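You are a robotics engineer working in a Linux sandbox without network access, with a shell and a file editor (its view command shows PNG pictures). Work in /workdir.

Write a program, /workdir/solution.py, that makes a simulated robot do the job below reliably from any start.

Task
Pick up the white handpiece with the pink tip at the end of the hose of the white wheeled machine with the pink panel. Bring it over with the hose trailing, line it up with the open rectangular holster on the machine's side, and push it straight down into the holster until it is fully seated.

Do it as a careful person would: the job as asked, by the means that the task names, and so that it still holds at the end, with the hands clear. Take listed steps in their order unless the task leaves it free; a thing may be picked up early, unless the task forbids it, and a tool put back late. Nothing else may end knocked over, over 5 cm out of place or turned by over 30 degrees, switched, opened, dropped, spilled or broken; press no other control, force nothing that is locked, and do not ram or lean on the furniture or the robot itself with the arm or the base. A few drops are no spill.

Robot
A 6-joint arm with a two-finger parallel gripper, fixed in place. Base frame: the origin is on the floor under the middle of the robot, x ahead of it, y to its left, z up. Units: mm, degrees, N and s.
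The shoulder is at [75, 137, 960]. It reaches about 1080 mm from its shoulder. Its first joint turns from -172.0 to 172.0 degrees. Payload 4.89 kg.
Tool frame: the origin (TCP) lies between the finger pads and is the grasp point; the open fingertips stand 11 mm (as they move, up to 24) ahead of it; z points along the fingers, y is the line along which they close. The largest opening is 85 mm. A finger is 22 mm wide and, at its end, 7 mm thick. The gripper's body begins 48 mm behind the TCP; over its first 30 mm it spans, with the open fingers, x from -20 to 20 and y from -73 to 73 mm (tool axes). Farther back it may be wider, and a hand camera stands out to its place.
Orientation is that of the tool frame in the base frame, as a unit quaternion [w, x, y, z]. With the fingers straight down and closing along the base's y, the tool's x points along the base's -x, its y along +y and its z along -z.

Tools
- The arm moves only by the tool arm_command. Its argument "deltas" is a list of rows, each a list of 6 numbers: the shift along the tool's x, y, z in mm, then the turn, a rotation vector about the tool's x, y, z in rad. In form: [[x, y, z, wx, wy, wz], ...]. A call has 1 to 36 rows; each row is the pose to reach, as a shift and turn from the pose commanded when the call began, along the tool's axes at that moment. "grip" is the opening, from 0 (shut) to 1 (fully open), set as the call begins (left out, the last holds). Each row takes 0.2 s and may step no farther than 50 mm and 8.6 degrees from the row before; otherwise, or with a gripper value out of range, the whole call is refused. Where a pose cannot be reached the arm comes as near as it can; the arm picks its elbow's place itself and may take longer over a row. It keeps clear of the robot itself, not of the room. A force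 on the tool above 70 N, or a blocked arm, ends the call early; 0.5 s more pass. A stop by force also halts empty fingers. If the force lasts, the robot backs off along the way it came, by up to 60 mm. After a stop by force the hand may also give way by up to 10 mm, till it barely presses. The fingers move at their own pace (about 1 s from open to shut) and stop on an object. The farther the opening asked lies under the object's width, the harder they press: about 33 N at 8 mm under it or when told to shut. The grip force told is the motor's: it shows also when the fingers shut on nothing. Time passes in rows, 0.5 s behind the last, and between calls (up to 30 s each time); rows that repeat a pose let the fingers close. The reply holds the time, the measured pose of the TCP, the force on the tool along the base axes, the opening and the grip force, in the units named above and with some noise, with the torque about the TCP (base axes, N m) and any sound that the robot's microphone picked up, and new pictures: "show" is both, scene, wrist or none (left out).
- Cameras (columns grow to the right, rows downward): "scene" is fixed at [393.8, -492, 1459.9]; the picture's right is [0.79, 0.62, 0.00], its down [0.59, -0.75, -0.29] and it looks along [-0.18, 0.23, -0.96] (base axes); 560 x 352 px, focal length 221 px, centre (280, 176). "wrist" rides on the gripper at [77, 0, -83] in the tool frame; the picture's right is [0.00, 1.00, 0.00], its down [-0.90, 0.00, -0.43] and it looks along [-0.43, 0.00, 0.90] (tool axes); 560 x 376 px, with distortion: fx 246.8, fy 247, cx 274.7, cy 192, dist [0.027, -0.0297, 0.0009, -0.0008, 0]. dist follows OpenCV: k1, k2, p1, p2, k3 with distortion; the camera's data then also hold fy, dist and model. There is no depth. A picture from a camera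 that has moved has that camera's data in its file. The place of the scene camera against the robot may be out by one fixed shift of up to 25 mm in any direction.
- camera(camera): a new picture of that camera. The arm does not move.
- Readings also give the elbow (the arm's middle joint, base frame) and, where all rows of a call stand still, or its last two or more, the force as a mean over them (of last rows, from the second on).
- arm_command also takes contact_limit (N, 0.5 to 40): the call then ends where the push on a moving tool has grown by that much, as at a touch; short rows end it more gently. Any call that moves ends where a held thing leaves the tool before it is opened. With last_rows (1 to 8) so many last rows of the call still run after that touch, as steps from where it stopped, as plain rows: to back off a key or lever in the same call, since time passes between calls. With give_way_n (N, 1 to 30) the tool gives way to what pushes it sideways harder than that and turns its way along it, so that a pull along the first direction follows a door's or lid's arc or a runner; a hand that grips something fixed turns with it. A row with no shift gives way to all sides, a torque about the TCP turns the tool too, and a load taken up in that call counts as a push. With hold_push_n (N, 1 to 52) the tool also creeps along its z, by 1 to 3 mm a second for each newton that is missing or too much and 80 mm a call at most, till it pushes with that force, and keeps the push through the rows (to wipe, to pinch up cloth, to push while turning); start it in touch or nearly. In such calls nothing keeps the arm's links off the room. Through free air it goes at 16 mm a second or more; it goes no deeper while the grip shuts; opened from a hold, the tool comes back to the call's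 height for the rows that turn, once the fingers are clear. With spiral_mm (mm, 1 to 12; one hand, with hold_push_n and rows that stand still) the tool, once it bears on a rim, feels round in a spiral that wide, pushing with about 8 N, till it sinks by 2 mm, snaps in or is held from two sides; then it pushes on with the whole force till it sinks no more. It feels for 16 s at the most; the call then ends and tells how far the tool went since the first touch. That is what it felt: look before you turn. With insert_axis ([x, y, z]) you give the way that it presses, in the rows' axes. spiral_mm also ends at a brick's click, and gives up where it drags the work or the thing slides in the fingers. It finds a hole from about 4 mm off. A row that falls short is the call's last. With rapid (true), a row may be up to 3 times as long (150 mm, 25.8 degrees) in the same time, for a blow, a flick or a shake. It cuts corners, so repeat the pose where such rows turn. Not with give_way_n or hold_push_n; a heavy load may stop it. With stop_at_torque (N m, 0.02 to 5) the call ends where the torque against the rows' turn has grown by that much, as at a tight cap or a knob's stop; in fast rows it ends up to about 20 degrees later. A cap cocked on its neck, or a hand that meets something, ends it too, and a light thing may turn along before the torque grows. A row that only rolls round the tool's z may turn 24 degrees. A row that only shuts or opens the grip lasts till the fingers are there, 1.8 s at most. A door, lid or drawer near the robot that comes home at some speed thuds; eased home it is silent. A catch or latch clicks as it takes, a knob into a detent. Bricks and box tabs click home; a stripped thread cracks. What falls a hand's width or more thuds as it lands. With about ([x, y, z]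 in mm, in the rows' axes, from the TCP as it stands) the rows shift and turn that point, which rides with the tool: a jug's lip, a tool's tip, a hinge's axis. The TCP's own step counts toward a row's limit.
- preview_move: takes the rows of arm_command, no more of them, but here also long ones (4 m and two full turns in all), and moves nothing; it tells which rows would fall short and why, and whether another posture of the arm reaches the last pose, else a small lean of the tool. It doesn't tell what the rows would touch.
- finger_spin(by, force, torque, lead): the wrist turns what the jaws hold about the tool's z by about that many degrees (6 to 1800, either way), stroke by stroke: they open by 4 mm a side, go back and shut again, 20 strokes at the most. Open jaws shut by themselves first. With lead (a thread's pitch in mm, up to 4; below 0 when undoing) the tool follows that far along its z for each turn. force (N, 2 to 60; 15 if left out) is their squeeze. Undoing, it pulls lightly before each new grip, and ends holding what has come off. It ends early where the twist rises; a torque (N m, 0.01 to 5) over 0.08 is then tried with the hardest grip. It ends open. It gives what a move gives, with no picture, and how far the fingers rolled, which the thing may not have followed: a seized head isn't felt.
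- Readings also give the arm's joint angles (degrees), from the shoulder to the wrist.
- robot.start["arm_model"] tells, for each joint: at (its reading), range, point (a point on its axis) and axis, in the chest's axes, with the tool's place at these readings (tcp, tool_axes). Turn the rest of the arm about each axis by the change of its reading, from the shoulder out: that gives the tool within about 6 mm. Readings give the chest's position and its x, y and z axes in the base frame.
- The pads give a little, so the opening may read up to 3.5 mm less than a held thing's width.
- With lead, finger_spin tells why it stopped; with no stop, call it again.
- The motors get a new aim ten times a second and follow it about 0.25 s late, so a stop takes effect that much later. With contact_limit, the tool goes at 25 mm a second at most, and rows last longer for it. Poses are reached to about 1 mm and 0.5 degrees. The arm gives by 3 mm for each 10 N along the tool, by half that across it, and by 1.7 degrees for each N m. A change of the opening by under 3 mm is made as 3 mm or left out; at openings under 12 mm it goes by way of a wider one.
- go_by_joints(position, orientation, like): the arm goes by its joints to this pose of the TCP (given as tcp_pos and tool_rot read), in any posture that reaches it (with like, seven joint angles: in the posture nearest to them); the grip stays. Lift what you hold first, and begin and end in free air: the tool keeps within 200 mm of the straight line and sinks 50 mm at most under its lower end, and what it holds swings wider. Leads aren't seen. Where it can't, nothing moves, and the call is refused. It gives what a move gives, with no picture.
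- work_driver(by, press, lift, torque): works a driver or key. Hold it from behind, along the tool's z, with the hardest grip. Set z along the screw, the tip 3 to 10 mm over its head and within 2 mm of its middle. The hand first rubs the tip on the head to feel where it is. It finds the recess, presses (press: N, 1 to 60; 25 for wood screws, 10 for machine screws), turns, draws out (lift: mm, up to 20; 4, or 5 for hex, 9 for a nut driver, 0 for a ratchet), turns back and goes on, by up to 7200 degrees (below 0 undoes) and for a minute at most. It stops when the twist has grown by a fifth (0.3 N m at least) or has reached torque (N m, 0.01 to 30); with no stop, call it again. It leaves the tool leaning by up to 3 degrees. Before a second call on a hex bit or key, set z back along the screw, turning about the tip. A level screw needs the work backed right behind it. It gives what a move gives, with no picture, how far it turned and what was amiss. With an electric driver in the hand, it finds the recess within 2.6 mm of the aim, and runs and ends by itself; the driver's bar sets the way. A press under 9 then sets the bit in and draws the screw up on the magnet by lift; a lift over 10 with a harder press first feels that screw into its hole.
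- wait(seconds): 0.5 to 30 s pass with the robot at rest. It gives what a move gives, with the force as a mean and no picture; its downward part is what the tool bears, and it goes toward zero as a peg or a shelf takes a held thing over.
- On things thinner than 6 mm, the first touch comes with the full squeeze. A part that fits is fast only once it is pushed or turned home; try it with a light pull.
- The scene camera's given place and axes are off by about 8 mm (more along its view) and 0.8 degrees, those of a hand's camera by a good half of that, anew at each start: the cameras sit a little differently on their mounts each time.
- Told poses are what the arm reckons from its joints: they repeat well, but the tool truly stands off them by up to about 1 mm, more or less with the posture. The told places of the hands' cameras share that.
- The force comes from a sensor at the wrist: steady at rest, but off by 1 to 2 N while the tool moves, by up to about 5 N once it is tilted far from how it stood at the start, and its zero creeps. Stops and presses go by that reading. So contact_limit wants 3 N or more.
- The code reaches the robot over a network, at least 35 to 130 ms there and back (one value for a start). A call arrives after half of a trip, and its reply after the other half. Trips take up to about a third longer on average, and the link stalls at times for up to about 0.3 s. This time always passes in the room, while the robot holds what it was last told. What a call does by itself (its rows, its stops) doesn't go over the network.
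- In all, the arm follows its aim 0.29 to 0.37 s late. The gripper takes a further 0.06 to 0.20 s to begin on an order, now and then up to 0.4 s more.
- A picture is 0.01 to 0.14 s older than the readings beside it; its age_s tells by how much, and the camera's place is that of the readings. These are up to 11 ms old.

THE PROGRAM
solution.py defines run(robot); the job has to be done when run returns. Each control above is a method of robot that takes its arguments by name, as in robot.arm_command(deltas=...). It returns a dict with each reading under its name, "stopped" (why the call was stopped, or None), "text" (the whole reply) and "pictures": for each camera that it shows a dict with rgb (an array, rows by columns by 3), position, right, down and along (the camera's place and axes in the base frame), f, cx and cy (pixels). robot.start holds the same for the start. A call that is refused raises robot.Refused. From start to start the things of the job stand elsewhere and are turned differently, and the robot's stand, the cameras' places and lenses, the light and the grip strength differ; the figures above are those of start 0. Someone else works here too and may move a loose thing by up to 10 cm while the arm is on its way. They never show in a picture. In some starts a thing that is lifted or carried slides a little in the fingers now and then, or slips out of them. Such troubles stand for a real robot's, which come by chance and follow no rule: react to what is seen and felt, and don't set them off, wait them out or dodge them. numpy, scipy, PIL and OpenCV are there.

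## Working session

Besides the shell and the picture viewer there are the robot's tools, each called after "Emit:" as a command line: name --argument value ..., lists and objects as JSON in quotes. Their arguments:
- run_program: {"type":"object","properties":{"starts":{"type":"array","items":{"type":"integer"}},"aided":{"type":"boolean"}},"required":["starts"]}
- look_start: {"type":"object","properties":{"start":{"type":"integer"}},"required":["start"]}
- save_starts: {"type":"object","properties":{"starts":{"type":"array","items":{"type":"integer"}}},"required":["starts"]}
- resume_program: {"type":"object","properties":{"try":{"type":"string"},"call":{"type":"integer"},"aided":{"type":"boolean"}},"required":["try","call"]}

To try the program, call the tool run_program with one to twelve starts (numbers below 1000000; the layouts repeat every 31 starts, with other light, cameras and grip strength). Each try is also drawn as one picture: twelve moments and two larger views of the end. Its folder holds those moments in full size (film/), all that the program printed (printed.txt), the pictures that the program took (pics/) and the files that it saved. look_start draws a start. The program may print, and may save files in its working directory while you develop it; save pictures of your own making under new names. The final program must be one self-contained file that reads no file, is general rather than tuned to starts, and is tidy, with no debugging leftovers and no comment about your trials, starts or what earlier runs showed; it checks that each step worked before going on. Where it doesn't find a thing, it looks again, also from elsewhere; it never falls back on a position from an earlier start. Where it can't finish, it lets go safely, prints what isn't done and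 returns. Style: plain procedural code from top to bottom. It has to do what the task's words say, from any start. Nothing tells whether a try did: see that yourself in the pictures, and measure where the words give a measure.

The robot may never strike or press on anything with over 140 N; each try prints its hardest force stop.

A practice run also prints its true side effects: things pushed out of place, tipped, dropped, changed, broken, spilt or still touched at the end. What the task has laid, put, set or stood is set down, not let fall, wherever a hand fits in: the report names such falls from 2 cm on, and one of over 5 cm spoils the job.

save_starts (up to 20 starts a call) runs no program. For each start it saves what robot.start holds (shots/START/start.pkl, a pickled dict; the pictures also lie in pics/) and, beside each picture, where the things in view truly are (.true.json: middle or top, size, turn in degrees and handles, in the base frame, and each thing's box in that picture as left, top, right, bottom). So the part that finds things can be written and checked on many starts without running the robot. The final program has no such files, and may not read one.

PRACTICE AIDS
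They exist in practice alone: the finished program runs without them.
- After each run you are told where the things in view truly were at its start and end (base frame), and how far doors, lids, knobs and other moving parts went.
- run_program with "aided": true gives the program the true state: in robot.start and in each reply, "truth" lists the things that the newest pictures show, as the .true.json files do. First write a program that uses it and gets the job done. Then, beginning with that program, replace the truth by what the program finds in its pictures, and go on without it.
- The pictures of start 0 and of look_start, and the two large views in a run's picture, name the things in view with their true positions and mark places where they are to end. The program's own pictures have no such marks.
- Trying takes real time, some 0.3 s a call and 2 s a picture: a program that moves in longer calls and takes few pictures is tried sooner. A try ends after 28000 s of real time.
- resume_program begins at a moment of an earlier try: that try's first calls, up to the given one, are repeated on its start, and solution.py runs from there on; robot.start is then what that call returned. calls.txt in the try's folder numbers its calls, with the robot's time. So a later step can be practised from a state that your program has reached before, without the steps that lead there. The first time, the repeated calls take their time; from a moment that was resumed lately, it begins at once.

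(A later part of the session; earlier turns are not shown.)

Emit:
run_program --starts '[320,321,322,323,324,325,326,327,328,329]'

```text
start 320: the program ran to its end; ended at 121 s after 71 calls; force stops 0; side effects: none; picture: runs/038_start320/film.png
truly, at the start (base frame, mm): light pulse handpiece middle [625.0, -591.0, 712.0], turned -92.0 degrees; handpiece holster top [656.0, -333.0, 779.0], turned -97.0 degrees
truly, at the end (base frame, mm): light pulse handpiece middle [657.0, -334.0, 831.0], turned -92.0 degrees; handpiece holster top [656.0, -333.0, 779.0], turned -97.0 degrees; handpiece trigger button middle [640.0, -333.0, 836.0], slid to -0.0 (shut 0.0, open 4.0); light pulse machine ready button middle [574.0, -174.0, 789.0], slid to -0.0 (shut 0.0, open 4.0); light pulse machine plus button middle [586.0, -64.0, 789.0], slid to -0.0 (shut 0.0, open 4.0); light pulse machine minus button middle [591.0, -25.0, 789.0], slid to -0.0 (shut 0.0, open 4.0); handpiece hose middle [472.0, -292.0, 636.0]
truly, parts that move: light pulse machine plus button slides from 0 (shut) to 4 (open) mm: -0 at the start, -0 to -0 on the way, -0 at the end; light pulse machine minus button slides from 0 (shut) to 4 (open) mm: -0 at the start, -0 to -0 on the way, -0 at the end; light pulse machine ready button slides from 0 (shut) to 4 (open) mm: -0 at the start, -0 to -0 on the way, -0 at the end; handpiece trigger button slides from 0 (shut) to 4 (open) mm: -0 at the start, -0 to -0 on the way, -0 at the end
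The handpiece is seated in its holster.

start 321: the program ran to its end; ended at 77 s after 45 calls; force stops 0; side effects: none; picture: runs/038_start321/film.png
truly, at the start (base frame, mm): light pulse handpiece middle [651.0, -546.0, 712.0], turned -142.0 degrees; handpiece holster top [692.0, -308.0, 779.0], turned -97.0 degrees; charging dock middle [-2919.0, -247.0, 894.0], turned 78.0 degrees
truly, at the end (base frame, mm): light pulse handpiece middle [693.0, -308.0, 829.0], turned -96.0 degrees; handpiece holster top [692.0, -309.0, 779.0], turned -97.0 degrees; charging dock middle [-2919.0, -247.0, 894.0], turned 78.0 degrees; handpiece trigger button middle [677.0, -306.0, 834.0], slid to -0.0 (shut 0.0, open 4.0); light pulse machine ready button middle [610.0, -149.0, 789.0], slid to -0.0 (shut 0.0, open 4.0); light pulse machine plus button middle [623.0, -40.0, 789.0], slid to -0.0 (shut 0.0, open 4.0); light pulse machine minus button middle [628.0, 0.0, 789.0], slid to -0.0 (shut 0.0, open 4.0); handpiece hose middle [503.0, -254.0, 635.0]
truly, parts that move: light pulse machine plus button slides from 0 (shut) to 4 (open) mm: -0 at the start, -0 to -0 on the way, -0 at the end; light pulse machine minus button slides from 0 (shut) to 4 (open) mm: -0 at the start, -0 to -0 on the way, -0 at the end; light pulse machine ready button slides from 0 (shut) to 4 (open) mm: -0 at the start, -0 to -0 on the way, -0 at the end; handpiece trigger button slides from 0 (shut) to 4 (open) mm: -0 at the start, -0 to -0 on the way, -0 at the end
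The handpiece is seated in its holster.

start 322: the program ran to its end; ended at 78 s after 46 calls; force stops 0; side effects: none; picture: runs/038_start322/film.png
truly, at the start (base frame, mm): light pulse handpiece middle [715.0, -531.0, 712.0], turned 8.0 degrees; handpiece holster top [652.0, -207.0, 779.0], turned -89.0 degrees; charging dock middle [-3103.0, -629.0, 894.0], turned -159.0 degrees; light pulse machine plus button middle [546.0, 50.0, 789.0], slid to -0.0 (shut 0.0, open 4.0); light pulse machine minus button middle [545.0, 90.0, 789.0], slid to -0.0 (shut 0.0, open 4.0)
truly, at the end (base frame, mm): light pulse handpiece middle [651.0, -208.0, 829.0], turned 92.0 degrees; handpiece holster top [653.0, -207.0, 779.0], turned -89.0 degrees; charging dock middle [-3103.0, -629.0, 894.0], turned -159.0 degrees; handpiece trigger button middle [668.0, -208.0, 834.0], slid to -0.0 (shut 0.0, open 4.0); handpiece hose middle [601.0, -285.0, 732.0]; light pulse machine ready button middle [549.0, -61.0, 789.0], slid to -0.0 (shut 0.0, open 4.0); light pulse machine plus button middle [546.0, 49.0, 789.0], slid to -0.0 (shut 0.0, open 4.0); light pulse machine minus button middle [545.0, 89.0, 789.0], slid to -0.0 (shut 0.0, open 4.0)
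truly, parts that move: light pulse machine plus button slides from 0 (shut) to 4 (open) mm: -0 at the start, -0 to -0 on the way, -0 at the end; light pulse machine minus button slides from 0 (shut) to 4 (open) mm: -0 at the start, -0 to -0 on the way, -0 at the end; light pulse machine ready button slides from 0 (shut) to 4 (open) mm: -0 at the start, -0 to -0 on the way, -0 at the end; handpiece trigger button slides from 0 (shut) to 4 (open) mm: -0 at the start, -0 to -0 on the way, -0 at the end
The handpiece is seated in its holster.

start 323: the program ran to its end; ended at 74 s after 43 calls; force stops 0; side effects: none; picture: runs/038_start323/film.png
truly, at the start (base frame, mm): light pulse handpiece middle [767.0, -475.0, 712.0], turned -45.0 degrees; charging dock middle [-3085.0, -503.0, 894.0], turned 151.0 degrees; handpiece hose middle [515.0, -366.0, 634.0]
truly, at the end (base frame, mm): light pulse handpiece middle [668.0, -241.0, 831.0], turned -86.0 degrees; handpiece holster top [667.0, -240.0, 779.0], turned -91.0 degrees; charging dock middle [-3085.0, -503.0, 894.0], turned 151.0 degrees; handpiece trigger button middle [652.0, -241.0, 836.0], slid to -0.0 (shut 0.0, open 4.0); light pulse machine ready button middle [569.0, -89.0, 789.0], slid to -0.0 (shut 0.0, open 4.0); light pulse machine plus button middle [571.0, 21.0, 789.0], slid to -0.0 (shut 0.0, open 4.0); light pulse machine minus button middle [571.0, 61.0, 789.0], slid to -0.0 (shut 0.0, open 4.0); handpiece hose middle [457.0, -215.0, 656.0]
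truly, parts that move: light pulse machine minus button slides from 0 (shut) to 4 (open) mm: -0 at the start, -0 to -0 on the way, -0 at the end; light pulse machine ready button slides from 0 (shut) to 4 (open) mm: -0 at the start, -0 to -0 on the way, -0 at the end; light pulse machine plus button slides from 0 (shut) to 4 (open) mm: -0 at the start, -0 to -0 on the way, -0 at the end; handpiece trigger button slides from 0 (shut) to 4 (open) mm: -0 at the start, -0 to -0 on the way, -0 at the end
The handpiece is seated in its holster.

start 324: the program ran to its end; ended at 129 s after 72 calls; force stops 0; side effects: none; picture: runs/038_start324/film.png
truly, at the start (base frame, mm): light pulse handpiece middle [640.0, -484.0, 712.0], turned -8.0 degrees; handpiece holster top [701.0, -248.0, 779.0], turned -95.0 degrees; charging dock middle [-3048.0, -196.0, 894.0], turned -16.0 degrees; light pulse machine ready button middle [615.0, -90.0, 789.0], slid to -0.0 (shut 0.0, open 4.0); light pulse machine plus button middle [625.0, 20.0, 789.0], slid to -0.0 (shut 0.0, open 4.0); light pulse machine minus button middle [629.0, 59.0, 789.0], slid to -0.0 (shut 0.0, open 4.0)
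truly, at the end (base frame, mm): light pulse handpiece middle [695.0, -251.0, 829.0], turned 79.0 degrees; handpiece holster top [703.0, -248.0, 779.0], turned -95.0 degrees; charging dock middle [-3048.0, -196.0, 894.0], turned -16.0 degrees; handpiece trigger button middle [711.0, -254.0, 834.0], slid to -0.0 (shut 0.0, open 4.0); light pulse machine ready button middle [616.0, -91.0, 789.0], slid to -0.0 (shut 0.0, open 4.0); handpiece hose middle [631.0, -317.0, 723.0]; light pulse machine plus button middle [626.0, 19.0, 789.0], slid to -0.0 (shut 0.0, open 4.0); light pulse machine minus button middle [629.0, 59.0, 789.0], slid to -0.0 (shut 0.0, open 4.0)
truly, parts that move: light pulse machine ready button slides from 0 (shut) to 4 (open) mm: -0 at the start, -0 to -0 on the way, -0 at the end; light pulse machine plus button slides from 0 (shut) to 4 (open) mm: -0 at the start, -0 to -0 on the way, -0 at the end; light pulse machine minus button slides from 0 (shut) to 4 (open) mm: -0 at the start, -0 to -0 on the way, -0 at the end; handpiece trigger button slides from 0 (shut) to 4 (open) mm: -0 at the start, -0 to -0 on the way, -0 at the end; stool seat turns from 0 (shut) to 360 (open) degrees: -0 at the start, -0 to -0 on the way, -0 at the end
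The handpiece is seated in its holster.

start 325: the program ran to its end; ended at 81 s after 46 calls; force stops 0; side effects: none; picture: runs/038_start325/film.png
truly, at the start (base frame, mm): light pulse handpiece middle [754.0, -317.0, 712.0], turned 176.0 degrees; handpiece holster top [689.0, -132.0, 779.0], turned -87.0 degrees
truly, at the end (base frame, mm): light pulse handpiece middle [697.0, -132.0, 831.0], turned -92.0 degrees; handpiece holster top [691.0, -133.0, 779.0], turned -87.0 degrees; handpiece trigger button middle [680.0, -132.0, 836.0], slid to -0.0 (shut 0.0, open 4.0); light pulse machine ready button middle [583.0, 11.0, 789.0], slid to -0.0 (shut 0.0, open 4.0); light pulse machine plus button middle [577.0, 121.0, 789.0], slid to -0.0 (shut 0.0, open 4.0); light pulse machine minus button middle [575.0, 160.0, 789.0], slid to -0.0 (shut 0.0, open 4.0); handpiece hose middle [517.0, -104.0, 632.0]
truly, parts that move: light pulse machine plus button slides from 0 (shut) to 4 (open) mm: -0 at the start, -0 to -0 on the way, -0 at the end; light pulse machine minus button slides from 0 (shut) to 4 (open) mm: -0 at the start, -0 to -0 on the way, -0 at the end; light pulse machine ready button slides from 0 (shut) to 4 (open) mm: -0 at the start, -0 to -0 on the way, -0 at the end; handpiece trigger button slides from 0 (shut) to 4 (open) mm: -0 at the start, -0 to -0 on the way, -0 at the end
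The handpiece is seated in its holster.

start 326: the program ran to its end; ended at 78 s after 43 calls; force stops 0; side effects: none; picture: runs/038_start326/film.png
truly, at the start (base frame, mm): light pulse handpiece middle [762.0, -436.0, 712.0], turned -137.0 degrees; handpiece holster top [750.0, -170.0, 779.0], turned -84.0 degrees; charging dock middle [-2811.0, -887.0, 894.0], turned 12.0 degrees; light pulse machine ready button middle [635.0, -32.0, 789.0], slid to -0.0 (shut 0.0, open 4.0); light pulse machine plus button middle [623.0, 77.0, 789.0], slid to -0.0 (shut 0.0, open 4.0); light pulse machine minus button middle [619.0, 117.0, 789.0], slid to -0.0 (shut 0.0, open 4.0)
truly, at the end (base frame, mm): light pulse handpiece middle [751.0, -168.0, 829.0], turned -84.0 degrees; handpiece holster top [751.0, -170.0, 779.0], turned -84.0 degrees; charging dock middle [-2811.0, -887.0, 894.0], turned 12.0 degrees; handpiece trigger button middle [734.0, -170.0, 834.0], slid to -0.0 (shut 0.0, open 4.0); light pulse machine ready button middle [635.0, -33.0, 789.0], slid to -0.0 (shut 0.0, open 4.0); light pulse machine plus button middle [623.0, 77.0, 789.0], slid to -0.0 (shut 0.0, open 4.0); light pulse machine minus button middle [619.0, 116.0, 789.0], slid to -0.0 (shut 0.0, open 4.0)
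truly, parts that move: light pulse machine ready button slides from 0 (shut) to 4 (open) mm: -0 at the start, -0 to -0 on the way, -0 at the end; light pulse machine plus button slides from 0 (shut) to 4 (open) mm: -0 at the start, -0 to -0 on the way, -0 at the end; light pulse machine minus button slides from 0 (shut) to 4 (open) mm: -0 at the start, -0 to -0 on the way, -0 at the end; handpiece trigger button slides from 0 (shut) to 4 (open) mm: -0 at the start, -0 to -0 on the way, -0 at the end
The handpiece is seated in its holster.

start 327: the program ran to its end; ended at 162 s after 90 calls; force stops 0; side effects: none; picture: runs/038_start327/film.png
truly, at the start (base frame, mm): light pulse handpiece middle [825.0, -344.0, 712.0], turned 73.0 degrees; handpiece holster top [672.0, -86.0, 779.0], turned -83.0 degrees; light pulse machine ready button middle [555.0, 50.0, 789.0], slid to -0.0 (shut 0.0, open 4.0); light pulse machine plus button middle [541.0, 159.0, 789.0], slid to -0.0 (shut 0.0, open 4.0); light pulse machine minus button middle [537.0, 199.0, 789.0], slid to -0.0 (shut 0.0, open 4.0); handpiece hose middle [733.0, -171.0, 675.0]
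truly, at the end (base frame, mm): light pulse handpiece middle [677.0, -88.0, 829.0], turned -77.0 degrees; handpiece holster top [675.0, -84.0, 779.0], turned -83.0 degrees; handpiece trigger button middle [660.0, -92.0, 834.0], slid to -0.0 (shut 0.0, open 4.0); light pulse machine ready button middle [557.0, 51.0, 789.0], slid to -0.0 (shut 0.0, open 4.0); handpiece hose middle [601.0, -123.0, 706.0]; light pulse machine plus button middle [543.0, 160.0, 789.0], slid to -0.0 (shut 0.0, open 4.0); light pulse machine minus button middle [538.0, 200.0, 789.0], slid to -0.0 (shut 0.0, open 4.0)
truly, parts that move: light pulse machine ready button slides from 0 (shut) to 4 (open) mm: -0 at the start, -0 to -0 on the way, -0 at the end; light pulse machine plus button slides from 0 (shut) to 4 (open) mm: -0 at the start, -0 to -0 on the way, -0 at the end; light pulse machine minus button slides from 0 (shut) to 4 (open) mm: -0 at the start, -0 to -0 on the way, -0 at the end; handpiece trigger button slides from 0 (shut) to 4 (open) mm: -0 at the start, -0 to -0 on the way, -0 at the end
The handpiece is seated in its holster.

start 328: the program ran to its end; ended at 120 s after 60 calls; force stops 0; side effects: none; picture: runs/038_start328/film.png
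truly, at the start (base frame, mm): light pulse handpiece middle [741.0, -521.0, 712.0], turned 139.0 degrees; handpiece holster top [649.0, -252.0, 779.0], turned -94.0 degrees; charging dock middle [-3007.0, -311.0, 894.0], turned -83.0 degrees; light pulse machine ready button middle [559.0, -97.0, 789.0], slid to -0.0 (shut 0.0, open 4.0); light pulse machine plus button middle [566.0, 13.0, 789.0], slid to -0.0 (shut 0.0, open 4.0); light pulse machine minus button middle [568.0, 53.0, 789.0], slid to -0.0 (shut 0.0, open 4.0)
truly, at the end (base frame, mm): light pulse handpiece middle [649.0, -258.0, 829.0], turned -87.0 degrees; handpiece holster top [653.0, -254.0, 779.0], turned -93.0 degrees; charging dock middle [-3007.0, -311.0, 894.0], turned -83.0 degrees; handpiece trigger button middle [632.0, -259.0, 834.0], slid to -0.0 (shut 0.0, open 4.0); light pulse machine ready button middle [560.0, -100.0, 789.0], slid to -0.0 (shut 0.0, open 4.0); light pulse machine plus button middle [566.0, 10.0, 789.0], slid to -0.0 (shut 0.0, open 4.0); handpiece hose middle [508.0, -257.0, 661.0]; light pulse machine minus button middle [568.0, 50.0, 789.0], slid to -0.0 (shut 0.0, open 4.0)
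truly, parts that move: light pulse machine ready button slides from 0 (shut) to 4 (open) mm: -0 at the start, -0 to -0 on the way, -0 at the end; light pulse machine plus button slides from 0 (shut) to 4 (open) mm: -0 at the start, -0 to -0 on the way, -0 at the end; light pulse machine minus button slides from 0 (shut) to 4 (open) mm: -0 at the start, -0 to -0 on the way, -0 at the end; handpiece trigger button slides from 0 (shut) to 4 (open) mm: -0 at the start, -0 to -0 on the way, -0 at the end
The handpiece is seated in its holster.

start 329: the program ran to its end; ended at 77 s after 43 calls; force stops 0; side effects: none; picture: runs/038_start329/film.png
truly, at the start (base frame, mm): light pulse handpiece middle [697.0, -520.0, 712.0], turned -48.0 degrees; handpiece holster top [657.0, -235.0, 779.0], turned -94.0 degrees; charging dock middle [-3020.0, -261.0, 894.0], turned 105.0 degrees; light pulse machine plus button middle [575.0, 31.0, 789.0], slid to -0.0 (shut 0.0, open 4.0); light pulse machine minus button middle [578.0, 71.0, 789.0], slid to -0.0 (shut 0.0, open 4.0); light pulse machine ready button middle [568.0, -79.0, 789.0], slid to -0.0 (shut 0.0, open 4.0)
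truly, at the end (base frame, mm): light pulse handpiece middle [659.0, -235.0, 831.0], turned -89.0 degrees; handpiece holster top [657.0, -233.0, 779.0], turned -94.0 degrees; charging dock middle [-3020.0, -261.0, 894.0], turned 105.0 degrees; handpiece trigger button middle [642.0, -234.0, 836.0], slid to -0.0 (shut 0.0, open 4.0); light pulse machine ready button middle [568.0, -77.0, 789.0], slid to -0.0 (shut 0.0, open 4.0); light pulse machine plus button middle [577.0, 32.0, 789.0], slid to -0.0 (shut 0.0, open 4.0); light pulse machine minus button middle [580.0, 72.0, 789.0], slid to -0.0 (shut 0.0, open 4.0); handpiece hose middle [461.0, -200.0, 650.0]
truly, parts that move: light pulse machine plus button slides from 0 (shut) to 4 (open) mm: -0 at the start, -0 to -0 on the way, -0 at the end; light pulse machine minus button slides from 0 (shut) to 4 (open) mm: -0 at the start, -0 to -0 on the way, -0 at the end; light pulse machine ready button slides from 0 (shut) to 4 (open) mm: -0 at the start, -0 to -0 on the way, -0 at the end; handpiece trigger button slides from 0 (shut) to 4 (open) mm: -0 at the start, -0 to -0 on the way, -0 at the end
The handpiece is seated in its holster.
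```

```bash
cd /workdir && md5sum solution.py && wc -l solution.py && ls runs | tail -40 && for d in runs/036_* runs/037_* runs/038_*; do echo "$d calls=$(wc -l < $d/calls.txt) :: $(cat $d/printed.txt | tr '\n' '|' | cut -c1-200)"; done
```

```text
582a47f86efcd340087e95ccecdc6a33  solution.py
706 solution.py
033_start35
033_start42
033_start48
033_start49
033_start57
033_start60
034_start40
034_start60
035_start60
036_start330
036_start331
036_start332
036_start333
036_start334
036_start335
036_start336
036_start337
036_start338
036_start339
036_start340
037_start310
037_start311
037_start312
037_start313
037_start314
037_start315
037_start316
037_start317
037_start318
037_start319
038_start320
038_start321
038_start322
038_start323
038_start324
038_start325
038_start326
038_start327
038_start328
038_start329
runs/036_start330 calls=47 :: The handpiece is seated in its holster.|
runs/036_start331 calls=70 :: The handpiece is seated in its holster.|
runs/036_start332 calls=46 :: The handpiece is seated in its holster.|
runs/036_start333 calls=74 :: The handpiece is seated in its holster.|
runs/036_start334 calls=42 :: The handpiece is seated in its holster.|
runs/036_start335 calls=45 :: The handpiece is seated in its holster.|
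runs/036_start336 calls=44 :: The handpiece is seated in its holster.|
runs/036_start337 calls=43 :: The handpiece is seated in its holster.|
runs/036_start338 calls=72 :: The handpiece is seated in its holster.|
runs/036_start339 calls=66 :: The handpiece is seated in its holster.|
runs/036_start340 calls=46 :: The handpiece is seated in its holster.|
runs/037_start310 calls=44 :: The handpiece is seated in its holster.|
runs/037_start311 calls=64 :: The handpiece is seated in its holster.|
runs/037_start312 calls=44 :: The handpiece is seated in its holster.|
runs/037_start313 calls=46 :: The handpiece is seated in its holster.|
runs/037_start314 calls=72 :: The handpiece is seated in its holster.|
runs/037_start315 calls=41 :: The handpiece is seated in its holster.|
runs/037_start316 calls=73 :: The handpiece is seated in its holster.|
runs/037_start317 calls=44 :: The handpiece is seated in its holster.|
runs/037_start318 calls=44 :: The handpiece is seated in its holster.|
runs/037_start319 calls=60 :: The handpiece is seated in its holster.|
runs/038_start320 calls=71 :: The handpiece is seated in its holster.|
runs/038_start321 calls=45 :: The handpiece is seated in its holster.|
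runs/038_start322 calls=46 :: The handpiece is seated in its holster.|
runs/038_start323 calls=43 :: The handpiece is seated in its holster.|
runs/038_start324 calls=72 :: The handpiece is seated in its holster.|
runs/038_start325 calls=46 :: The handpiece is seated in its holster.|
runs/038_start326 calls=43 :: The handpiece is seated in its holster.|
runs/038_start327 calls=90 :: The handpiece is seated in its holster.|
runs/038_start328 calls=60 :: The handpiece is seated in its holster.|
runs/038_start329 calls=43 :: The handpiece is seated in its holster.|
```

```bash
cd /workdir && cat solution.py
```

```text
"""Take the handpiece off its table and seat it in the holster of the light-pulse machine.

Everything is found with the wrist camera. The pink panel and its screen give the machine's
holster and the error of the camera's mount; the pink cap and trigger give the handpiece.
Poses are 4 x 4 matrices; units are mm, degrees and N.
"""
import contextlib
import itertools
from types import SimpleNamespace

import cv2
import numpy as np
from scipy.optimize import least_squares
from scipy.spatial.transform import Rotation


# ---------------------------------------------------------------- frames

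def frame(place=(0, 0, 0), yaw=0.0, pitch=0.0, roll=0.0):
    """A pose; a positive pitch raises its x axis."""
    pose = np.eye(4)
    pose[:3, :3] = Rotation.from_euler("ZYX", [yaw, -pitch, roll], degrees=True).as_matrix()
    pose[:3, 3] = place
    return pose


def angles(pose):
    """The yaw, pitch and roll of a pose."""
    return Rotation.from_matrix(pose[:3, :3]).as_euler("ZYX", degrees=True) * [1, -1, 1]


def apply(pose, points):
    return np.asarray(points, float) @ pose[:3, :3].T + pose[:3, 3]


def relative(base, pose):
    return np.linalg.inv(base) @ pose


def wrap(angle, lowest=-180.0):
    return (angle - lowest) % 360 + lowest


# ---------------------------------------------------------------- shapes

def on_panel(xs, ys, lifts=(0,)):
    return np.array([[x, y, 47 + 0.371 * x + lift] for x in xs for y in ys for lift in lifts])


def rounded_ring(middle, half_length, half_width, radius, height):
    return [[middle + i * (half_length - radius + radius * np.cos(t)),
             j * (half_width - radius + radius * np.sin(t)), height]
            for t in np.radians([0, 30, 60, 90]) for i in (1, -1) for j in (1, -1)]


# The machine's frame lies in the middle of the holster's floor, x along the holster toward the
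# machine's back, y toward the machine.
HOLSTER_HEIGHT = 779.0
SCREEN = on_panel((-63.8, 17.8), (156.9, 286.9), (0, 0.7))
PANEL = on_panel((-119.6, 53.5), (97.3, 346.6))

# The handpiece's frame lies in the middle of its underside, x toward the head, z up.
CAP = np.array(rounded_ring(48.1, 26.0, 18.6, 11.5, 84.6) + rounded_ring(48.7, 27.7, 19.5, 12.2, 89.2)
               + rounded_ring(48.6, 26.3, 17.9, 10.1, 96.2) + rounded_ring(48.4, 21.1, 13.1, 5.2, 100.4))
TRIGGER = np.array(rounded_ring(-16.6, 8, 8, 8, 56.4) + rounded_ring(-16.6, 8, 8, 8, 60.1))
WINDOW = np.array(list(itertools.product((83.8, 90.4), (-11.7, 11.7), (33.9, 73.0))))
CAP_AREA = 1950.0
CLEAR_SLOPE = 0.52  # farther down in the wrist picture the hand hides things

# A model lists convex parts, the nearest first: corners, colour map, and the least drop of that
# map across the part's outline (below zero for a rise).
MACHINE = [(SCREEN, "pink", -8), (PANEL, "pink", 8)]
HANDPIECE = [(CAP, "tint", 0.08), (TRIGGER, "tint", 0.08)]


# ---------------------------------------------------------------- pictures

def make_view(picture):
    rgb = cv2.GaussianBlur(picture["rgb"].astype(np.float32), (0, 0), 0.8)
    pink, grey = rgb @ np.float32([0.35, -1, 0.65]), rgb.mean(2)
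    camera = frame(picture["position"])
    axes = np.array([picture["right"], picture["down"], picture["along"]], float).T
    camera[:3, :3] = Rotation.from_matrix(axes).as_matrix()
    f = picture["f"]
    lens = np.array([[f, 0, picture["cx"]], [0, picture.get("fy", f), picture["cy"]], [0, 0, 1.0]])
    return dict(pink=pink, tint=pink / (grey + 15), blue=rgb @ np.float32([-1, 0.5, 0.5]) / (grey + 15), grey=grey,
                camera=camera, lens=lens, f=f, dist=np.array(picture.get("dist", np.zeros(5)), float))


def project(view, mount, pose, points):
    """Where a thing's points appear, as undistorted slopes from the camera's axis."""
    seen = apply(relative(view["camera"] @ mount, pose), points)
    return seen[..., :2] / np.maximum(seen[..., 2:], 5)


def sample(view, colour, slopes):
    """A colour map's values at these slopes; NaN outside the picture."""
    x, y = slopes[..., 0], slopes[..., 1]
    k1, k2, p1, p2, k3 = view["dist"]
    r2 = np.minimum(x * x + y * y, 2.5)
    gain = 1 + r2 * (k1 + r2 * (k2 + r2 * k3))
    (fx, _, cx), (_, fy, cy), _ = view["lens"]
    columns = cx + fx * (x * gain + 2 * p1 * x * y + p2 * (r2 + 2 * x * x))
    rows = cy + fy * (y * gain + 2 * p2 * x * y + p1 * (r2 + 2 * y * y))
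    return cv2.remap(view[colour], np.float32(columns), np.float32(rows), cv2.INTER_LINEAR,
                     borderMode=cv2.BORDER_CONSTANT, borderValue=float("nan"))


def outlines(view, mask, least_area):
    """The outlines of a mask's patches that lie wholly in the picture, as slopes, largest first."""
    mask = cv2.morphologyEx(np.uint8(mask), cv2.MORPH_OPEN, np.ones((3, 3), np.uint8))
    found = []
    contours = cv2.findContours(mask, cv2.RETR_EXTERNAL, cv2.CHAIN_APPROX_NONE)[0]
    for contour in sorted(contours, key=cv2.contourArea, reverse=True):
        x, y, width, height = cv2.boundingRect(contour)
        whole = x > 0 and y > 0 and x + width < mask.shape[1] and y + height < mask.shape[0]
        if whole and cv2.contourArea(contour) >= least_area:
            found.append(cv2.undistortPoints(np.float64(contour), view["lens"], view["dist"])[:, 0])
    return found


def at_height(view, mount, slopes, height):
    """Where the rays with these slopes reach a height."""
    camera = view["camera"] @ mount
    rays = np.insert(slopes, 2, 1, axis=-1) @ camera[:3, :3].T
    return camera[:3, 3] + rays * (height - camera[2, 3]) / np.minimum(rays[..., 2:], -1e-3)


def hull(points):
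    """The corners, sides and outward normals of the convex outline of flat points."""
    corners = points[cv2.convexHull(np.float32(points), returnPoints=False).ravel()]
    sides = np.roll(corners, -1, 0) - corners
    normals = sides[:, ::-1] * [1, -1] / (np.linalg.norm(sides, axis=1, keepdims=True) + 1e-12)
    return corners, sides, normals


def outside(shape, points):
    """How far points lie outside the convex outline of a flat shape."""
    corners, _, normals = hull(shape)
    return (points @ normals.T - (corners * normals).sum(1)).max(1)


def trace(view, shape, colour, drop, reach, covers):
    """Edge points within reach (px) of a shape's outline, and the number of places looked at."""
    corners, sides, normals = hull(shape)
    ends = np.r_[0, np.cumsum(np.linalg.norm(sides, axis=1))]
    along = np.arange(0, ends[-1], max(3 / view["f"], ends[-1] / 160))
    side = np.searchsorted(ends, along, "right") - 1
    places = corners[side] + sides[side] * ((along - ends[side]) / np.diff(ends)[side])[:, None]
    normals = normals[side] / view["f"]
    steps = np.arange(-reach - 1.5, reach + 1.6, 0.5)
    profiles = sample(view, colour, places[:, None] + normals[:, None] * steps[:, None])
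    visible = np.isfinite(profiles[:, len(steps) // 2]) & (places[:, 1] < CLEAR_SLOPE)
    for cover in covers:
        visible &= outside(cover, places) > 3 / view["f"]
    drops = np.nan_to_num(profiles[:, :-4] - profiles[:, 4:]) / drop
    best = drops[:, 1:-1].argmax(1) + 1
    before, peak, after = (drops[np.arange(len(best)), best + k] for k in (-1, 0, 1))
    offsets = steps[best + 2] + 0.25 * (after - before) / np.maximum(2 * peak - before - after, 1e-6)
    if colour == "tint":
        offsets += 0.5  # dividing by the brightness draws an edge toward the darker, pink side
    good = visible & (peak > 1) & (peak >= before) & (peak >= after)
    return (places + normals * offsets[:, None])[good], visible.sum()


def fit(marks, pose, mount, slack, blur):
    """Lay outlines on marks (view, corners, points), heeding little what is off by over blur px.

    slack tells how far the pose may well be out in x, y, z, yaw, pitch and roll, and, with six
    numbers more, the camera's mount. Returns the pose, the mount and each point's miss in px.
    """
    slack = np.r_[slack, np.zeros(12 - len(slack))]

    def shifted(shares):
        shift = np.zeros(12)
        shift[slack > 0] = shares * slack[slack > 0]
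        return pose @ frame(shift[:3], *shift[3:6]), mount @ frame(shift[6:9], *shift[9:])

    def misses(new_pose, new_mount):
        return np.concatenate([outside(project(view, new_mount, new_pose, corners), points) * view["f"]
                               for view, corners, points in marks])

    def costs(shares):
        miss = misses(*shifted(shares)) / blur
        return np.r_[np.sign(miss) * np.sqrt(np.log1p(miss * miss)), shares]

    result = shifted(least_squares(costs, np.zeros(np.count_nonzero(slack)), max_nfev=25, ftol=1e-4).x)
    return *result, misses(*result)


def refine(views, model, pose, mount, slack, reaches=(10, 5, 3)):
    """Fit a model to the edges near it. Returns pose, mount and the share of its outline found."""
    for reach in reaches:
        marks, looked = [], 0
        for view in views:
            shapes = [project(view, mount, pose, corners) for corners, _, _ in model]
            for k, (corners, colour, drop) in enumerate(model):
                points, count = trace(view, shapes[k], colour, drop, reach, shapes[:k])
                marks.append((view, corners, points))
                looked += count
        if sum(len(points) for _, _, points in marks) < 25:
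            return pose, mount, 0.0
        pose, mount, misses = fit(marks, pose, mount, slack, reach / 4)
    return pose, mount, np.sum(np.abs(misses) < 1.5) / looked


def spot_machine(view):
    """The machine's frame from a dark screen set in pink, or None."""
    mount, slack = np.eye(4), (40, 40, 0, 20, 0, 0)
    middle = SCREEN.mean(0)
    pink = view["tint"] > 0.2
    if pink.sum() < 500:
        return None
    best, best_share = None, 0.5
    for outline in outlines(view, ~pink & (view["grey"] < 0.35 * np.median(view["grey"][pink])), 300):
        flat = at_height(view, mount, outline, HOLSTER_HEIGHT + middle[2])
        centre, size, turn = cv2.minAreaRect(np.float32(flat[:, :2]))
        if not (45 < min(size) < 130 and 100 < max(size) < 190):
            continue
        for yaw in turn + 90 * np.arange(4):
            guess = frame([*centre, HOLSTER_HEIGHT], yaw) @ frame([-middle[0], -middle[1], 0])
            guess = fit([(view, SCREEN, outline[::3])], guess, mount, slack, 4)[0]
            guess, _, share = refine([view], MACHINE, guess, mount, (10, 10, 4, 5, 1, 1))
            if share > best_share:
                best, best_share = frame([*guess[:2, 3], HOLSTER_HEIGHT], angles(guess)[0]), share
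    return best


def spot_handpiece(view, mount, lean=0):
    """The handpiece's frame from a pink cap with the trigger behind it, or None."""
    camera = view["camera"] @ mount
    patches = outlines(view, view["tint"] > 0.25, 12)[:12]
    areas = [cv2.contourArea(np.float32(hull(patch)[0])) for patch in patches]
    cap_middle, trigger_middle = CAP.mean(0), TRIGGER.mean(0)
    slack = (30, 30, 30, 15, lean, lean)
    best, best_share = None, 0.6
    for (cap, cap_area), (trigger, trigger_area) in itertools.permutations(zip(patches, areas), 2):
        if not 0.02 < trigger_area / cap_area < 0.22:
            continue
        ray = np.r_[cap.mean(0), 1]
        head = apply(camera, ray * np.sqrt(CAP_AREA / cap_area * np.linalg.norm(ray)))
        axis = head - at_height(view, mount, trigger.mean(0), head[2] - cap_middle[2] + trigger_middle[2])
        if not 35 < np.linalg.norm(axis[:2]) < 100:
            continue
        guess = frame(head, np.degrees(np.arctan2(axis[1], axis[0]))) @ frame(-cap_middle)
        guess = fit([(view, CAP, cap[::2]), (view, TRIGGER, trigger)], guess, mount, slack, 3)[0]
        guess, _, share = refine([view], HANDPIECE, guess, mount, slack, (4, 3))
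        if share > best_share:
            best, best_share = guess, share
    return best


def hose_score(view, mount, piece, side):
    """How well the picture shows a tube that curls from the tail to the left (1) or right (-1)."""
    along = np.arange(0, 240, 4.0)
    curls = itertools.product(np.radians(np.arange(90, 200, 8)), np.geomspace(15, 130, 14), np.arange(5, 55, 6))
    bend, ease, lead = np.array(list(curls)).T[..., None]
    heading = bend * (1 - np.exp(-np.maximum(along - lead, 0) / ease))
    x, y = -90 - 4 * np.cumsum(np.cos(heading), 1), 4 * np.cumsum(np.sin(heading), 1)
    z = np.broadcast_to(15 + 26 * np.exp(-along / 90), x.shape)

    def contrast(offset):
        lines = [np.stack([x + k * np.sin(heading), side * (y + k * np.cos(heading)), z], -1)
                 for k in (offset - 2.5, offset + 2.5)]
        inner, outer = (np.log(sample(view, "grey", project(view, mount, piece, line)) + 10) for line in lines)
        return np.tanh(np.abs(cv2.blur(np.nan_to_num(outer - inner), (7, 1))) / 0.15)

    return (np.sqrt(contrast(11) * contrast(-11)) - 0.5 * contrast(0))[:, 8:].mean(1).max()


# ---------------------------------------------------------------- the arm

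GRIP = np.array([33.0, 0, 63])        # where the fingers take the head, in the handpiece's frame
HANDLE = np.array([-55.0, 0, 57])     # the top of the handle, well behind the trigger
CAP_TOP = np.array([48.0, 0, 100])
TAIL, NOSE = -85.0, 78.0              # the ends of the handpiece's underside
RIM = 28.0                            # the height of the holster's walls
TAIL_ROOM = 2.0                       # it goes in this far forward, as the tail has the least play
SHUT_TIPS = 24.0                      # how far the shut fingertips stand ahead of the TCP
PIVOT = np.array([0, 0, 20.0])        # how far ahead of the TCP the handpiece pivots between the pads
SHOULDER = np.array([60.0, 0, 960])   # where the axes of the first two joints cross
ARM_SPAN = 800.0                      # upper arm and forearm, with the elbow still a little bent
WRIST = np.array([100.0, 134, -242])  # from the forearm's end to the TCP: outward, to the left and up
TRAVEL_HEIGHT = 1050.0                # clear of the machine and its hose mast
STILL = [0.0] * 6


def tool_pose(job):
    pose = frame(job.now["tcp_pos"])
    pose[:3, :3] = Rotation.from_quat(np.roll(job.now["tool_rot"], -1)).as_matrix()
    return pose


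def hand_place(job):
    return np.array(job.now["tcp_pos"], float)


def hand_yaw(job):
    """The hand's heading, which points away from its camera, with whole turns of the wrist."""
    joints = job.now["joint angles"]
    return wrap(angles(tool_pose(job))[0] - 180, joints[0] - joints[-1] - 180)


def hand_force(job):
    return np.array(job.now.get("mean force") or job.now["wrist_force"], float)


def command(job, rows, **options):
    """Run rows; tells whether they ran to their end."""
    job.now = job.robot.arm_command(deltas=rows, **options)
    return not job.now["stopped"]


def hand_tilt(place, yaw):
    """The tool's pitch and roll at a place: fingers down, or as far outward as the arm's reach asks."""
    x, y, z = place - SHOULDER
    outward = np.sqrt(max(x * x + y * y - WRIST[1] ** 2, 0))
    bearing = np.arctan2(y, x) - np.arctan2(WRIST[1], outward) - np.radians(yaw)
    lean = 0
< truncated lines 320-335 >
...rt, frame(start[:3, 3] + share * shift, *(angles(start) + share * swing)))
            rows.append([*goal[:3, 3].tolist(), *Rotation.from_matrix(goal[:3, :3]).as_rotvec().tolist()])
        if not command(job, rows + rows[-1:] * rest * (count <= 20), **options):
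            return False
        if count <= 20 and np.linalg.norm(place - hand_place(job)) < 8 and abs(yaw - hand_yaw(job)) < 5:
            return True
    return False


def rise(job, height, **options):
    return move(job, hand_place(job) + [0, 0, height], **options)


def travel(job, place, yaw):
    """Go to a place with an empty hand: up, across and down."""
    if np.linalg.norm((place - hand_place(job))[:2]) > 130 or abs(yaw - hand_yaw(job)) > 30:
        if hand_place(job)[2] < TRAVEL_HEIGHT - 60:
            rise(job, TRAVEL_HEIGHT - hand_place(job)[2], rest=0)
        if place[2] < TRAVEL_HEIGHT - 60 and not move(job, np.r_[place[:2], TRAVEL_HEIGHT - 50], yaw, rest=0):
            return False
    return move(job, place, yaw)


def open_to(job, width):
    if job.now["gripper_width"] < width - 2:
        command(job, [STILL] * 5, grip=width / 85)


def shut(job):
    command(job, [STILL] * 7, grip=0)


def look(job):
    return make_view(job.robot.camera(camera="wrist")["pictures"]["wrist"])


def look_from(job, place, yaw):
    """A picture from a place and heading in the machine's frame."""
    travel(job, apply(job.machine, place), angles(job.machine)[0] + yaw)
    return look(job)


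# ---------------------------------------------------------------- finding things

def measure_machine(job, guess):
    """Seeing the panel from three sides tells its place apart from the camera's mounting error."""
    if guess is None or np.linalg.norm(apply(guess, SCREEN.mean(0)) - SHOULDER) > 900:
        return False
    job.machine = guess
    views = [look_from(job, place, yaw) for place, yaw in
             (((0, 170, 280), 0), ((20, 260, 260), -85), ((30, 170, 240), -165))]
    slack = (8, 8, 0, 2, 0, 0, 2.5, 2.5, 2.5, 0.3, 0.3, 0.3)
    job.machine, mount, share = refine(views, MACHINE, guess, np.eye(4), slack, (12, 6, 3, 3))
    if share > 0.5:
        job.mount = mount
    return share > 0.5


def find_machine(job):
    """Look from where the hand is, then from places all over the space ahead."""
    view = look(job) if job.machine is None else look_from(job, (0, 170, 280), 0)
    if measure_machine(job, spot_machine(view)):
        return True
    for x, y in itertools.product((620, 450, 720), (-50, -300, 200, -550, 450)):
        travel(job, np.array([x, y, TRAVEL_HEIGHT]), 0)
        if measure_machine(job, spot_machine(look(job))):
            return True
    return False


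def follow_machine(job, view):
    """The machine is on wheels, so its place is taken anew from what shows of the panel."""
    pose, _, share = refine([view], MACHINE, job.machine, job.mount, (6, 6, 0, 0.7, 0, 0), (16, 6, 3))
    if share > 0.4:
        job.machine = pose
    return share


def find_handpiece(job):
    """The handpiece's pose and the picture it was found in, looking from several sides."""
    for x, y, yaw in ((0, -220, 0), (80, -220, -165), (60, -130, -90), (-120, -150, 0), (60, -400, 0), (40, 0, 0)):
        view = look_from(job, (x, y, 250), yaw)
        piece = spot_handpiece(view, job.mount)
        if piece is not None and np.linalg.norm(relative(job.machine, piece)[:3, 3] - [0, -250, -100]) < 380:
            return piece, view
    return None, None


def find_in_hand(job, view):
    """The pose of the held handpiece, which may have pivoted or slid between the pads, or None."""
    model = [(CAP - GRIP, "tint", 0.08),
             (WINDOW - GRIP, "blue", 0.04) if job.flip else (TRIGGER - GRIP, "tint", 0.08)]
    as_taken = tool_pose(job) @ frame(yaw=180 + job.flip, roll=180)
    slides = ((0, 0), (0, -11), (8, 0), (-8, 0), (0, -24), (0, -40))
    best, best_share = None, 0.5
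    for (x, z), pitch in itertools.product(slides, (0, 10, -10, 20, -20, 30, -32, -44)):
        guess = as_taken @ frame((x, 0, z), pitch=pitch)
        pose, _, share = refine([view], model, guess, job.mount, (4, 1.5, 4, 2.5, 15, 1), (20, 8, 4))
        if share > best_share:
            best, best_share = pose @ frame(-GRIP), share
        if best_share > 0.8:
            break
    return best


def look_in_holster(job):
    """The pose of a handpiece that lies in the holster, seen from two places, or None."""
    ahead = 1 if job.end_yaw == 0 else -1
    views = [look_from(job, (ahead * x, 0, 205), job.end_yaw) for x in (-10, 80)]
    follow_machine(job, views[0])
    for view in views:
        piece = spot_handpiece(view, job.mount, lean=10)
        if piece is not None:
            piece = refine(views, HANDPIECE, piece, job.mount, (5, 5, 5, 5, 8, 8), (8, 4, 3))[0]
            if in_holster(job, piece):
                return piece
    return None


def end_heights(job, piece):
    """How far the tail and the nose stand over the holster's floor."""
    return apply(relative(job.machine, piece), [[TAIL, 0, 0], [NOSE, 0, 0]])[:, 2]


def in_holster(job, piece):
    x, y, _ = relative(job.machine, piece)[:3, 3]
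    return abs(x) < 45 and abs(y) < 14 and abs(end_heights(job, piece).min()) < 14


def on_rim(job, piece):
    return end_heights(job, piece).max() > RIM - 8


# ---------------------------------------------------------------- the steps

def plan_turn(job, piece, view):
    """Choose the way round that leaves the springy hose trailing clear of the machine's side.

    The holster takes the handpiece either way round. Sets job.flip (180 where the camera has to
    be on the head's side for the wrist's range) and the hand's heading over the holster, and
    returns its heading for the grasp.
    """
    lying = relative(job.machine, piece)
    heading = wrap(angles(lying)[0], -115)
    camera_x, camera_y, _ = apply(lying, GRIP + [80, 0, 0])
    no_room_at_head = camera_y > -70 and abs(camera_x) < 130 and heading < 130
    job.flip, job.end_yaw = (0 if heading < 55 or no_room_at_head else 180), 0
    if job.flip and heading > 115:
        if heading > 205 or hose_score(view, job.mount, piece, -1) > hose_score(view, job.mount, piece, 1):
            job.end_yaw = -180
    return angles(job.machine)[0] + heading - job.flip


def holding(job):
    return 35 < job.now["gripper_width"] < 64


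def well_held(job):
    """Whether the pads are on the head's flat sides, where they were meant to be."""
    piece = find_in_hand(job, look(job)) if 47 < job.now["gripper_width"] < 53 else None
    return piece is not None and np.linalg.norm(apply(piece, GRIP) - hand_place(job)) < 8


def grasp(job, piece, yaw):
    """Come down on the head, following it if it has been moved, and shut the fingers on it."""
    height = 130
    for _ in range(8):
        if not travel(job, apply(piece, GRIP) + [0, 0, height], yaw):
            return False
        view = look(job)
        seen, _, share = refine([view], HANDPIECE, piece, job.mount, (8, 8, 8, 4, 0, 0))
        if share < 0.6:
            seen = spot_handpiece(view, job.mount)
        if seen is None and height == 130:
            return False
        if seen is None:
            height = 130
            rise(job, 70)
            continue
        turned = wrap(angles(seen)[0] - yaw - job.flip)
        moved = np.linalg.norm(apply(seen, GRIP) - apply(piece, GRIP))
        if abs(turned) > 25 or moved > 25:
            return False
        piece, yaw = seen, yaw + turned
        if height == 60 and moved < 5:
            break
        height = 60
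    else:
        return False
    # Pads that lean sideways come flat on the head only as it is lifted, and it sinks between them.
    sideways = abs(hand_tilt(apply(piece, GRIP), yaw)[1] - 180)
    if not move(job, apply(piece, GRIP) - [0, 0, sideways / 2], yaw, step=10, rest=1, contact_limit=8):
        return False
    shut(job)
    job.route = [(hand_place(job), yaw)]
    return holding(job) if sideways > 2 else well_held(job)


def carry_to(job, place, yaw, step):
    """One leg with the handpiece in hand, noted so that it can be gone back along."""
    arrived = move(job, place, yaw, step, turn=5)
    if not arrived and holding(job) and "left the tool" in str(job.now["stopped"]):
        arrived = move(job, place, yaw, step, turn=5)  # it only slid, and is still held
    job.route.append((hand_place(job), hand_yaw(job)))
    snagged = np.linalg.norm(hand_force(job)[:2]) > 13
    return arrived and holding(job) and not snagged


def carry(job):
    """Lift it till the hose can pass beneath, turn it beside the machine and bring it over."""
    start, start_yaw = job.route[0]
    end_yaw = angles(job.machine)[0] + job.end_yaw

    def to_grip(yaw):
        return apply(frame(yaw=yaw + job.flip), [GRIP[0], 0, 0])

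    lifted = start + [0, 0, 115]
    if not (rise(job, 45, step=12) and well_held(job) and carry_to(job, lifted, start_yaw, 15)):
        return False
    middle = lifted - to_grip(start_yaw)
    beside = np.r_[apply(job.machine, (-15, -200, 0))[:2], lifted[2]]
    legs = int(abs(end_yaw - start_yaw) // 40) + 1
    for share in np.arange(1, legs + 1) / legs:
        yaw = start_yaw + share * (end_yaw - start_yaw)
        if not carry_to(job, middle + min(1, 2 * share) * (beside - middle) + to_grip(yaw), yaw, 15):
            return False
    return all(carry_to(job, apply(job.machine, (x, y, GRIP[2] + 100)) + to_grip(end_yaw), end_yaw, 20)
               for x, y in ((-15, -190), (0, 0)))


def insert(job):
    """Line up and lower it. If it hangs askew, its low end goes in first and the holster levels it."""
    for _ in range(8):
        view = look(job)
        follow_machine(job, view)
        piece = find_in_hand(job, view)
        if piece is None or not holding(job):
            return False
        seat = job.machine @ frame(yaw=job.end_yaw + job.flip) @ frame((TAIL_ROOM, 0, 0))
        seated = apply(seat @ relative(piece, tool_pose(job)), PIVOT) + PIVOT
        above = np.r_[seated[:2], hand_place(job)[2] - end_heights(job, piece).min() + RIM + 15]
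        skew = angles(relative(seat, piece))[0]
        yaw = hand_yaw(job) - skew
        lined_up = np.linalg.norm(above - hand_place(job)) < 6 and abs(skew) < 3
        if not move(job, above, yaw, step=10):
            return False
        if not lined_up:
            continue
        move(job, seated - [0, 0, 4], yaw, step=4, rest=0, contact_limit=25)
        piece = find_in_hand(job, look(job))
        if piece is not None and in_holster(job, piece) and not on_rim(job, piece):
            return True
        move(job, above + [0, 0, 15], yaw, step=10)
    return False


def push_home(job):
    """Push straight down till the full force has come, then ease off."""
    for _ in range(3):
        command(job, [STILL] * 18, hold_push_n=52)
        pushed = hand_force(job)[2] > 36
        if pushed:
            break
    command(job, [STILL] * 10, hold_push_n=4)
    return pushed


def press_down(job, piece):
    """Push a handpiece that lies in the holster home, with the shut fingertips on its higher end."""
    tail, nose = end_heights(job, piece)
    touch = apply(piece, HANDLE if tail > nose - 5 else CAP_TOP) + [0, 0, SHUT_TIPS]
    shut(job)
    pushed = False
    if (travel(job, touch + [0, 0, 90], angles(job.machine)[0] + job.end_yaw)
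            and move(job, touch + [0, 0, 10], step=10, rest=0, contact_limit=8)):
        if not move(job, touch - [0, 0, 25], step=3, rest=0, contact_limit=10):
            pushed = push_home(job)
        rise(job, 12, step=1, rest=0)
    rise(job, 110, step=15)
    open_to(job, 85)
    return pushed


def release(job):
    """Let go without spreading the fingers against the machine's side, and lift the hand clear."""
    job.route = []
    open_to(job, 55)
    open_to(job, 62)
    rise(job, 12, step=3, rest=0)
    open_to(job, 72)
    rise(job, min(130, TRAVEL_HEIGHT - hand_place(job)[2]), step=10)
    open_to(job, 85)


def put_back(job):
    """Go back the way it came, which unwinds the hose, and set down whatever is still held."""
    if job.route and job.now["gripper_width"] > 25:
        for place, yaw in job.route[:0:-1]:
            move(job, place, yaw, step=20, turn=5, rest=0)
        move(job, *job.route[0], step=8, rest=0, contact_limit=12)
    release(job)


def reseat(job, piece):
    """Take a handpiece that has caught on the holster's rim by its head, and put it in anew."""
    place = apply(piece, GRIP)
    yaw = wrap(angles(piece)[0] - job.flip, hand_yaw(job) - 180)
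    command(job, [STILL] * 5, grip=63 / 85)
    if travel(job, place + [0, 0, 70], yaw) and move(job, place, step=10, rest=1, contact_limit=8):
        shut(job)
        job.route = [(place, yaw)]
        if rise(job, RIM + 15, step=10) and insert(job):
            pushed = push_home(job)
            release(job)
            return pushed
    put_back(job)
    return False


def finish(job, pushed):
    """Check the seat, and mend it where the hose has raised an end. None if it isn't in."""
    tail_limit = 1.5
    for tries_left in (3, 2, 1, 0):
        piece = look_in_holster(job)
        if piece is None:
            return None
        tail, nose = end_heights(job, piece)
        home = pushed and abs(angles(piece)[2]) < 12 and tail + nose < 12
        if (home and tail < tail_limit and nose < 5) or not tries_left:
            return home
        if on_rim(job, piece):
            pushed = reseat(job, piece)
        else:
            pushed = press_down(job, piece) or pushed
            tail_limit = 4


def do_job(job):
    """Returns what is left undone, or None."""
    problem = None
    for _ in range(7):
        if not find_machine(job):
            return "the machine was not found"
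        piece, view = find_handpiece(job)
        if piece is None and find_machine(job):
            piece, view = find_handpiece(job)
        if piece is None:
            return "the handpiece was not found"
        pushed = False
        if not in_holster(job, piece):
            if not (grasp(job, piece, plan_turn(job, piece, view)) and carry(job) and insert(job)):
                problem = "the handpiece could not be brought into the holster"
                put_back(job)
                continue
            pushed = push_home(job)
            release(job)
        seated = finish(job, pushed)
        if seated is not None:
            return None if seated else "the handpiece is in the holster but not fully seated"
        problem = "the handpiece did not stay in the holster"
    return problem


def run(robot):
    job = SimpleNamespace(robot=robot, now=robot.start, mount=np.eye(4), machine=None, route=[], flip=0, end_yaw=0)
    try:
        problem = do_job(job)
    except robot.Refused as refusal:
        problem = f"a move was refused ({refusal})"
        with contextlib.suppress(robot.Refused):
            put_back(job)
    print(f"Not done: {problem}." if problem else "The handpiece is seated in its holster.")
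```

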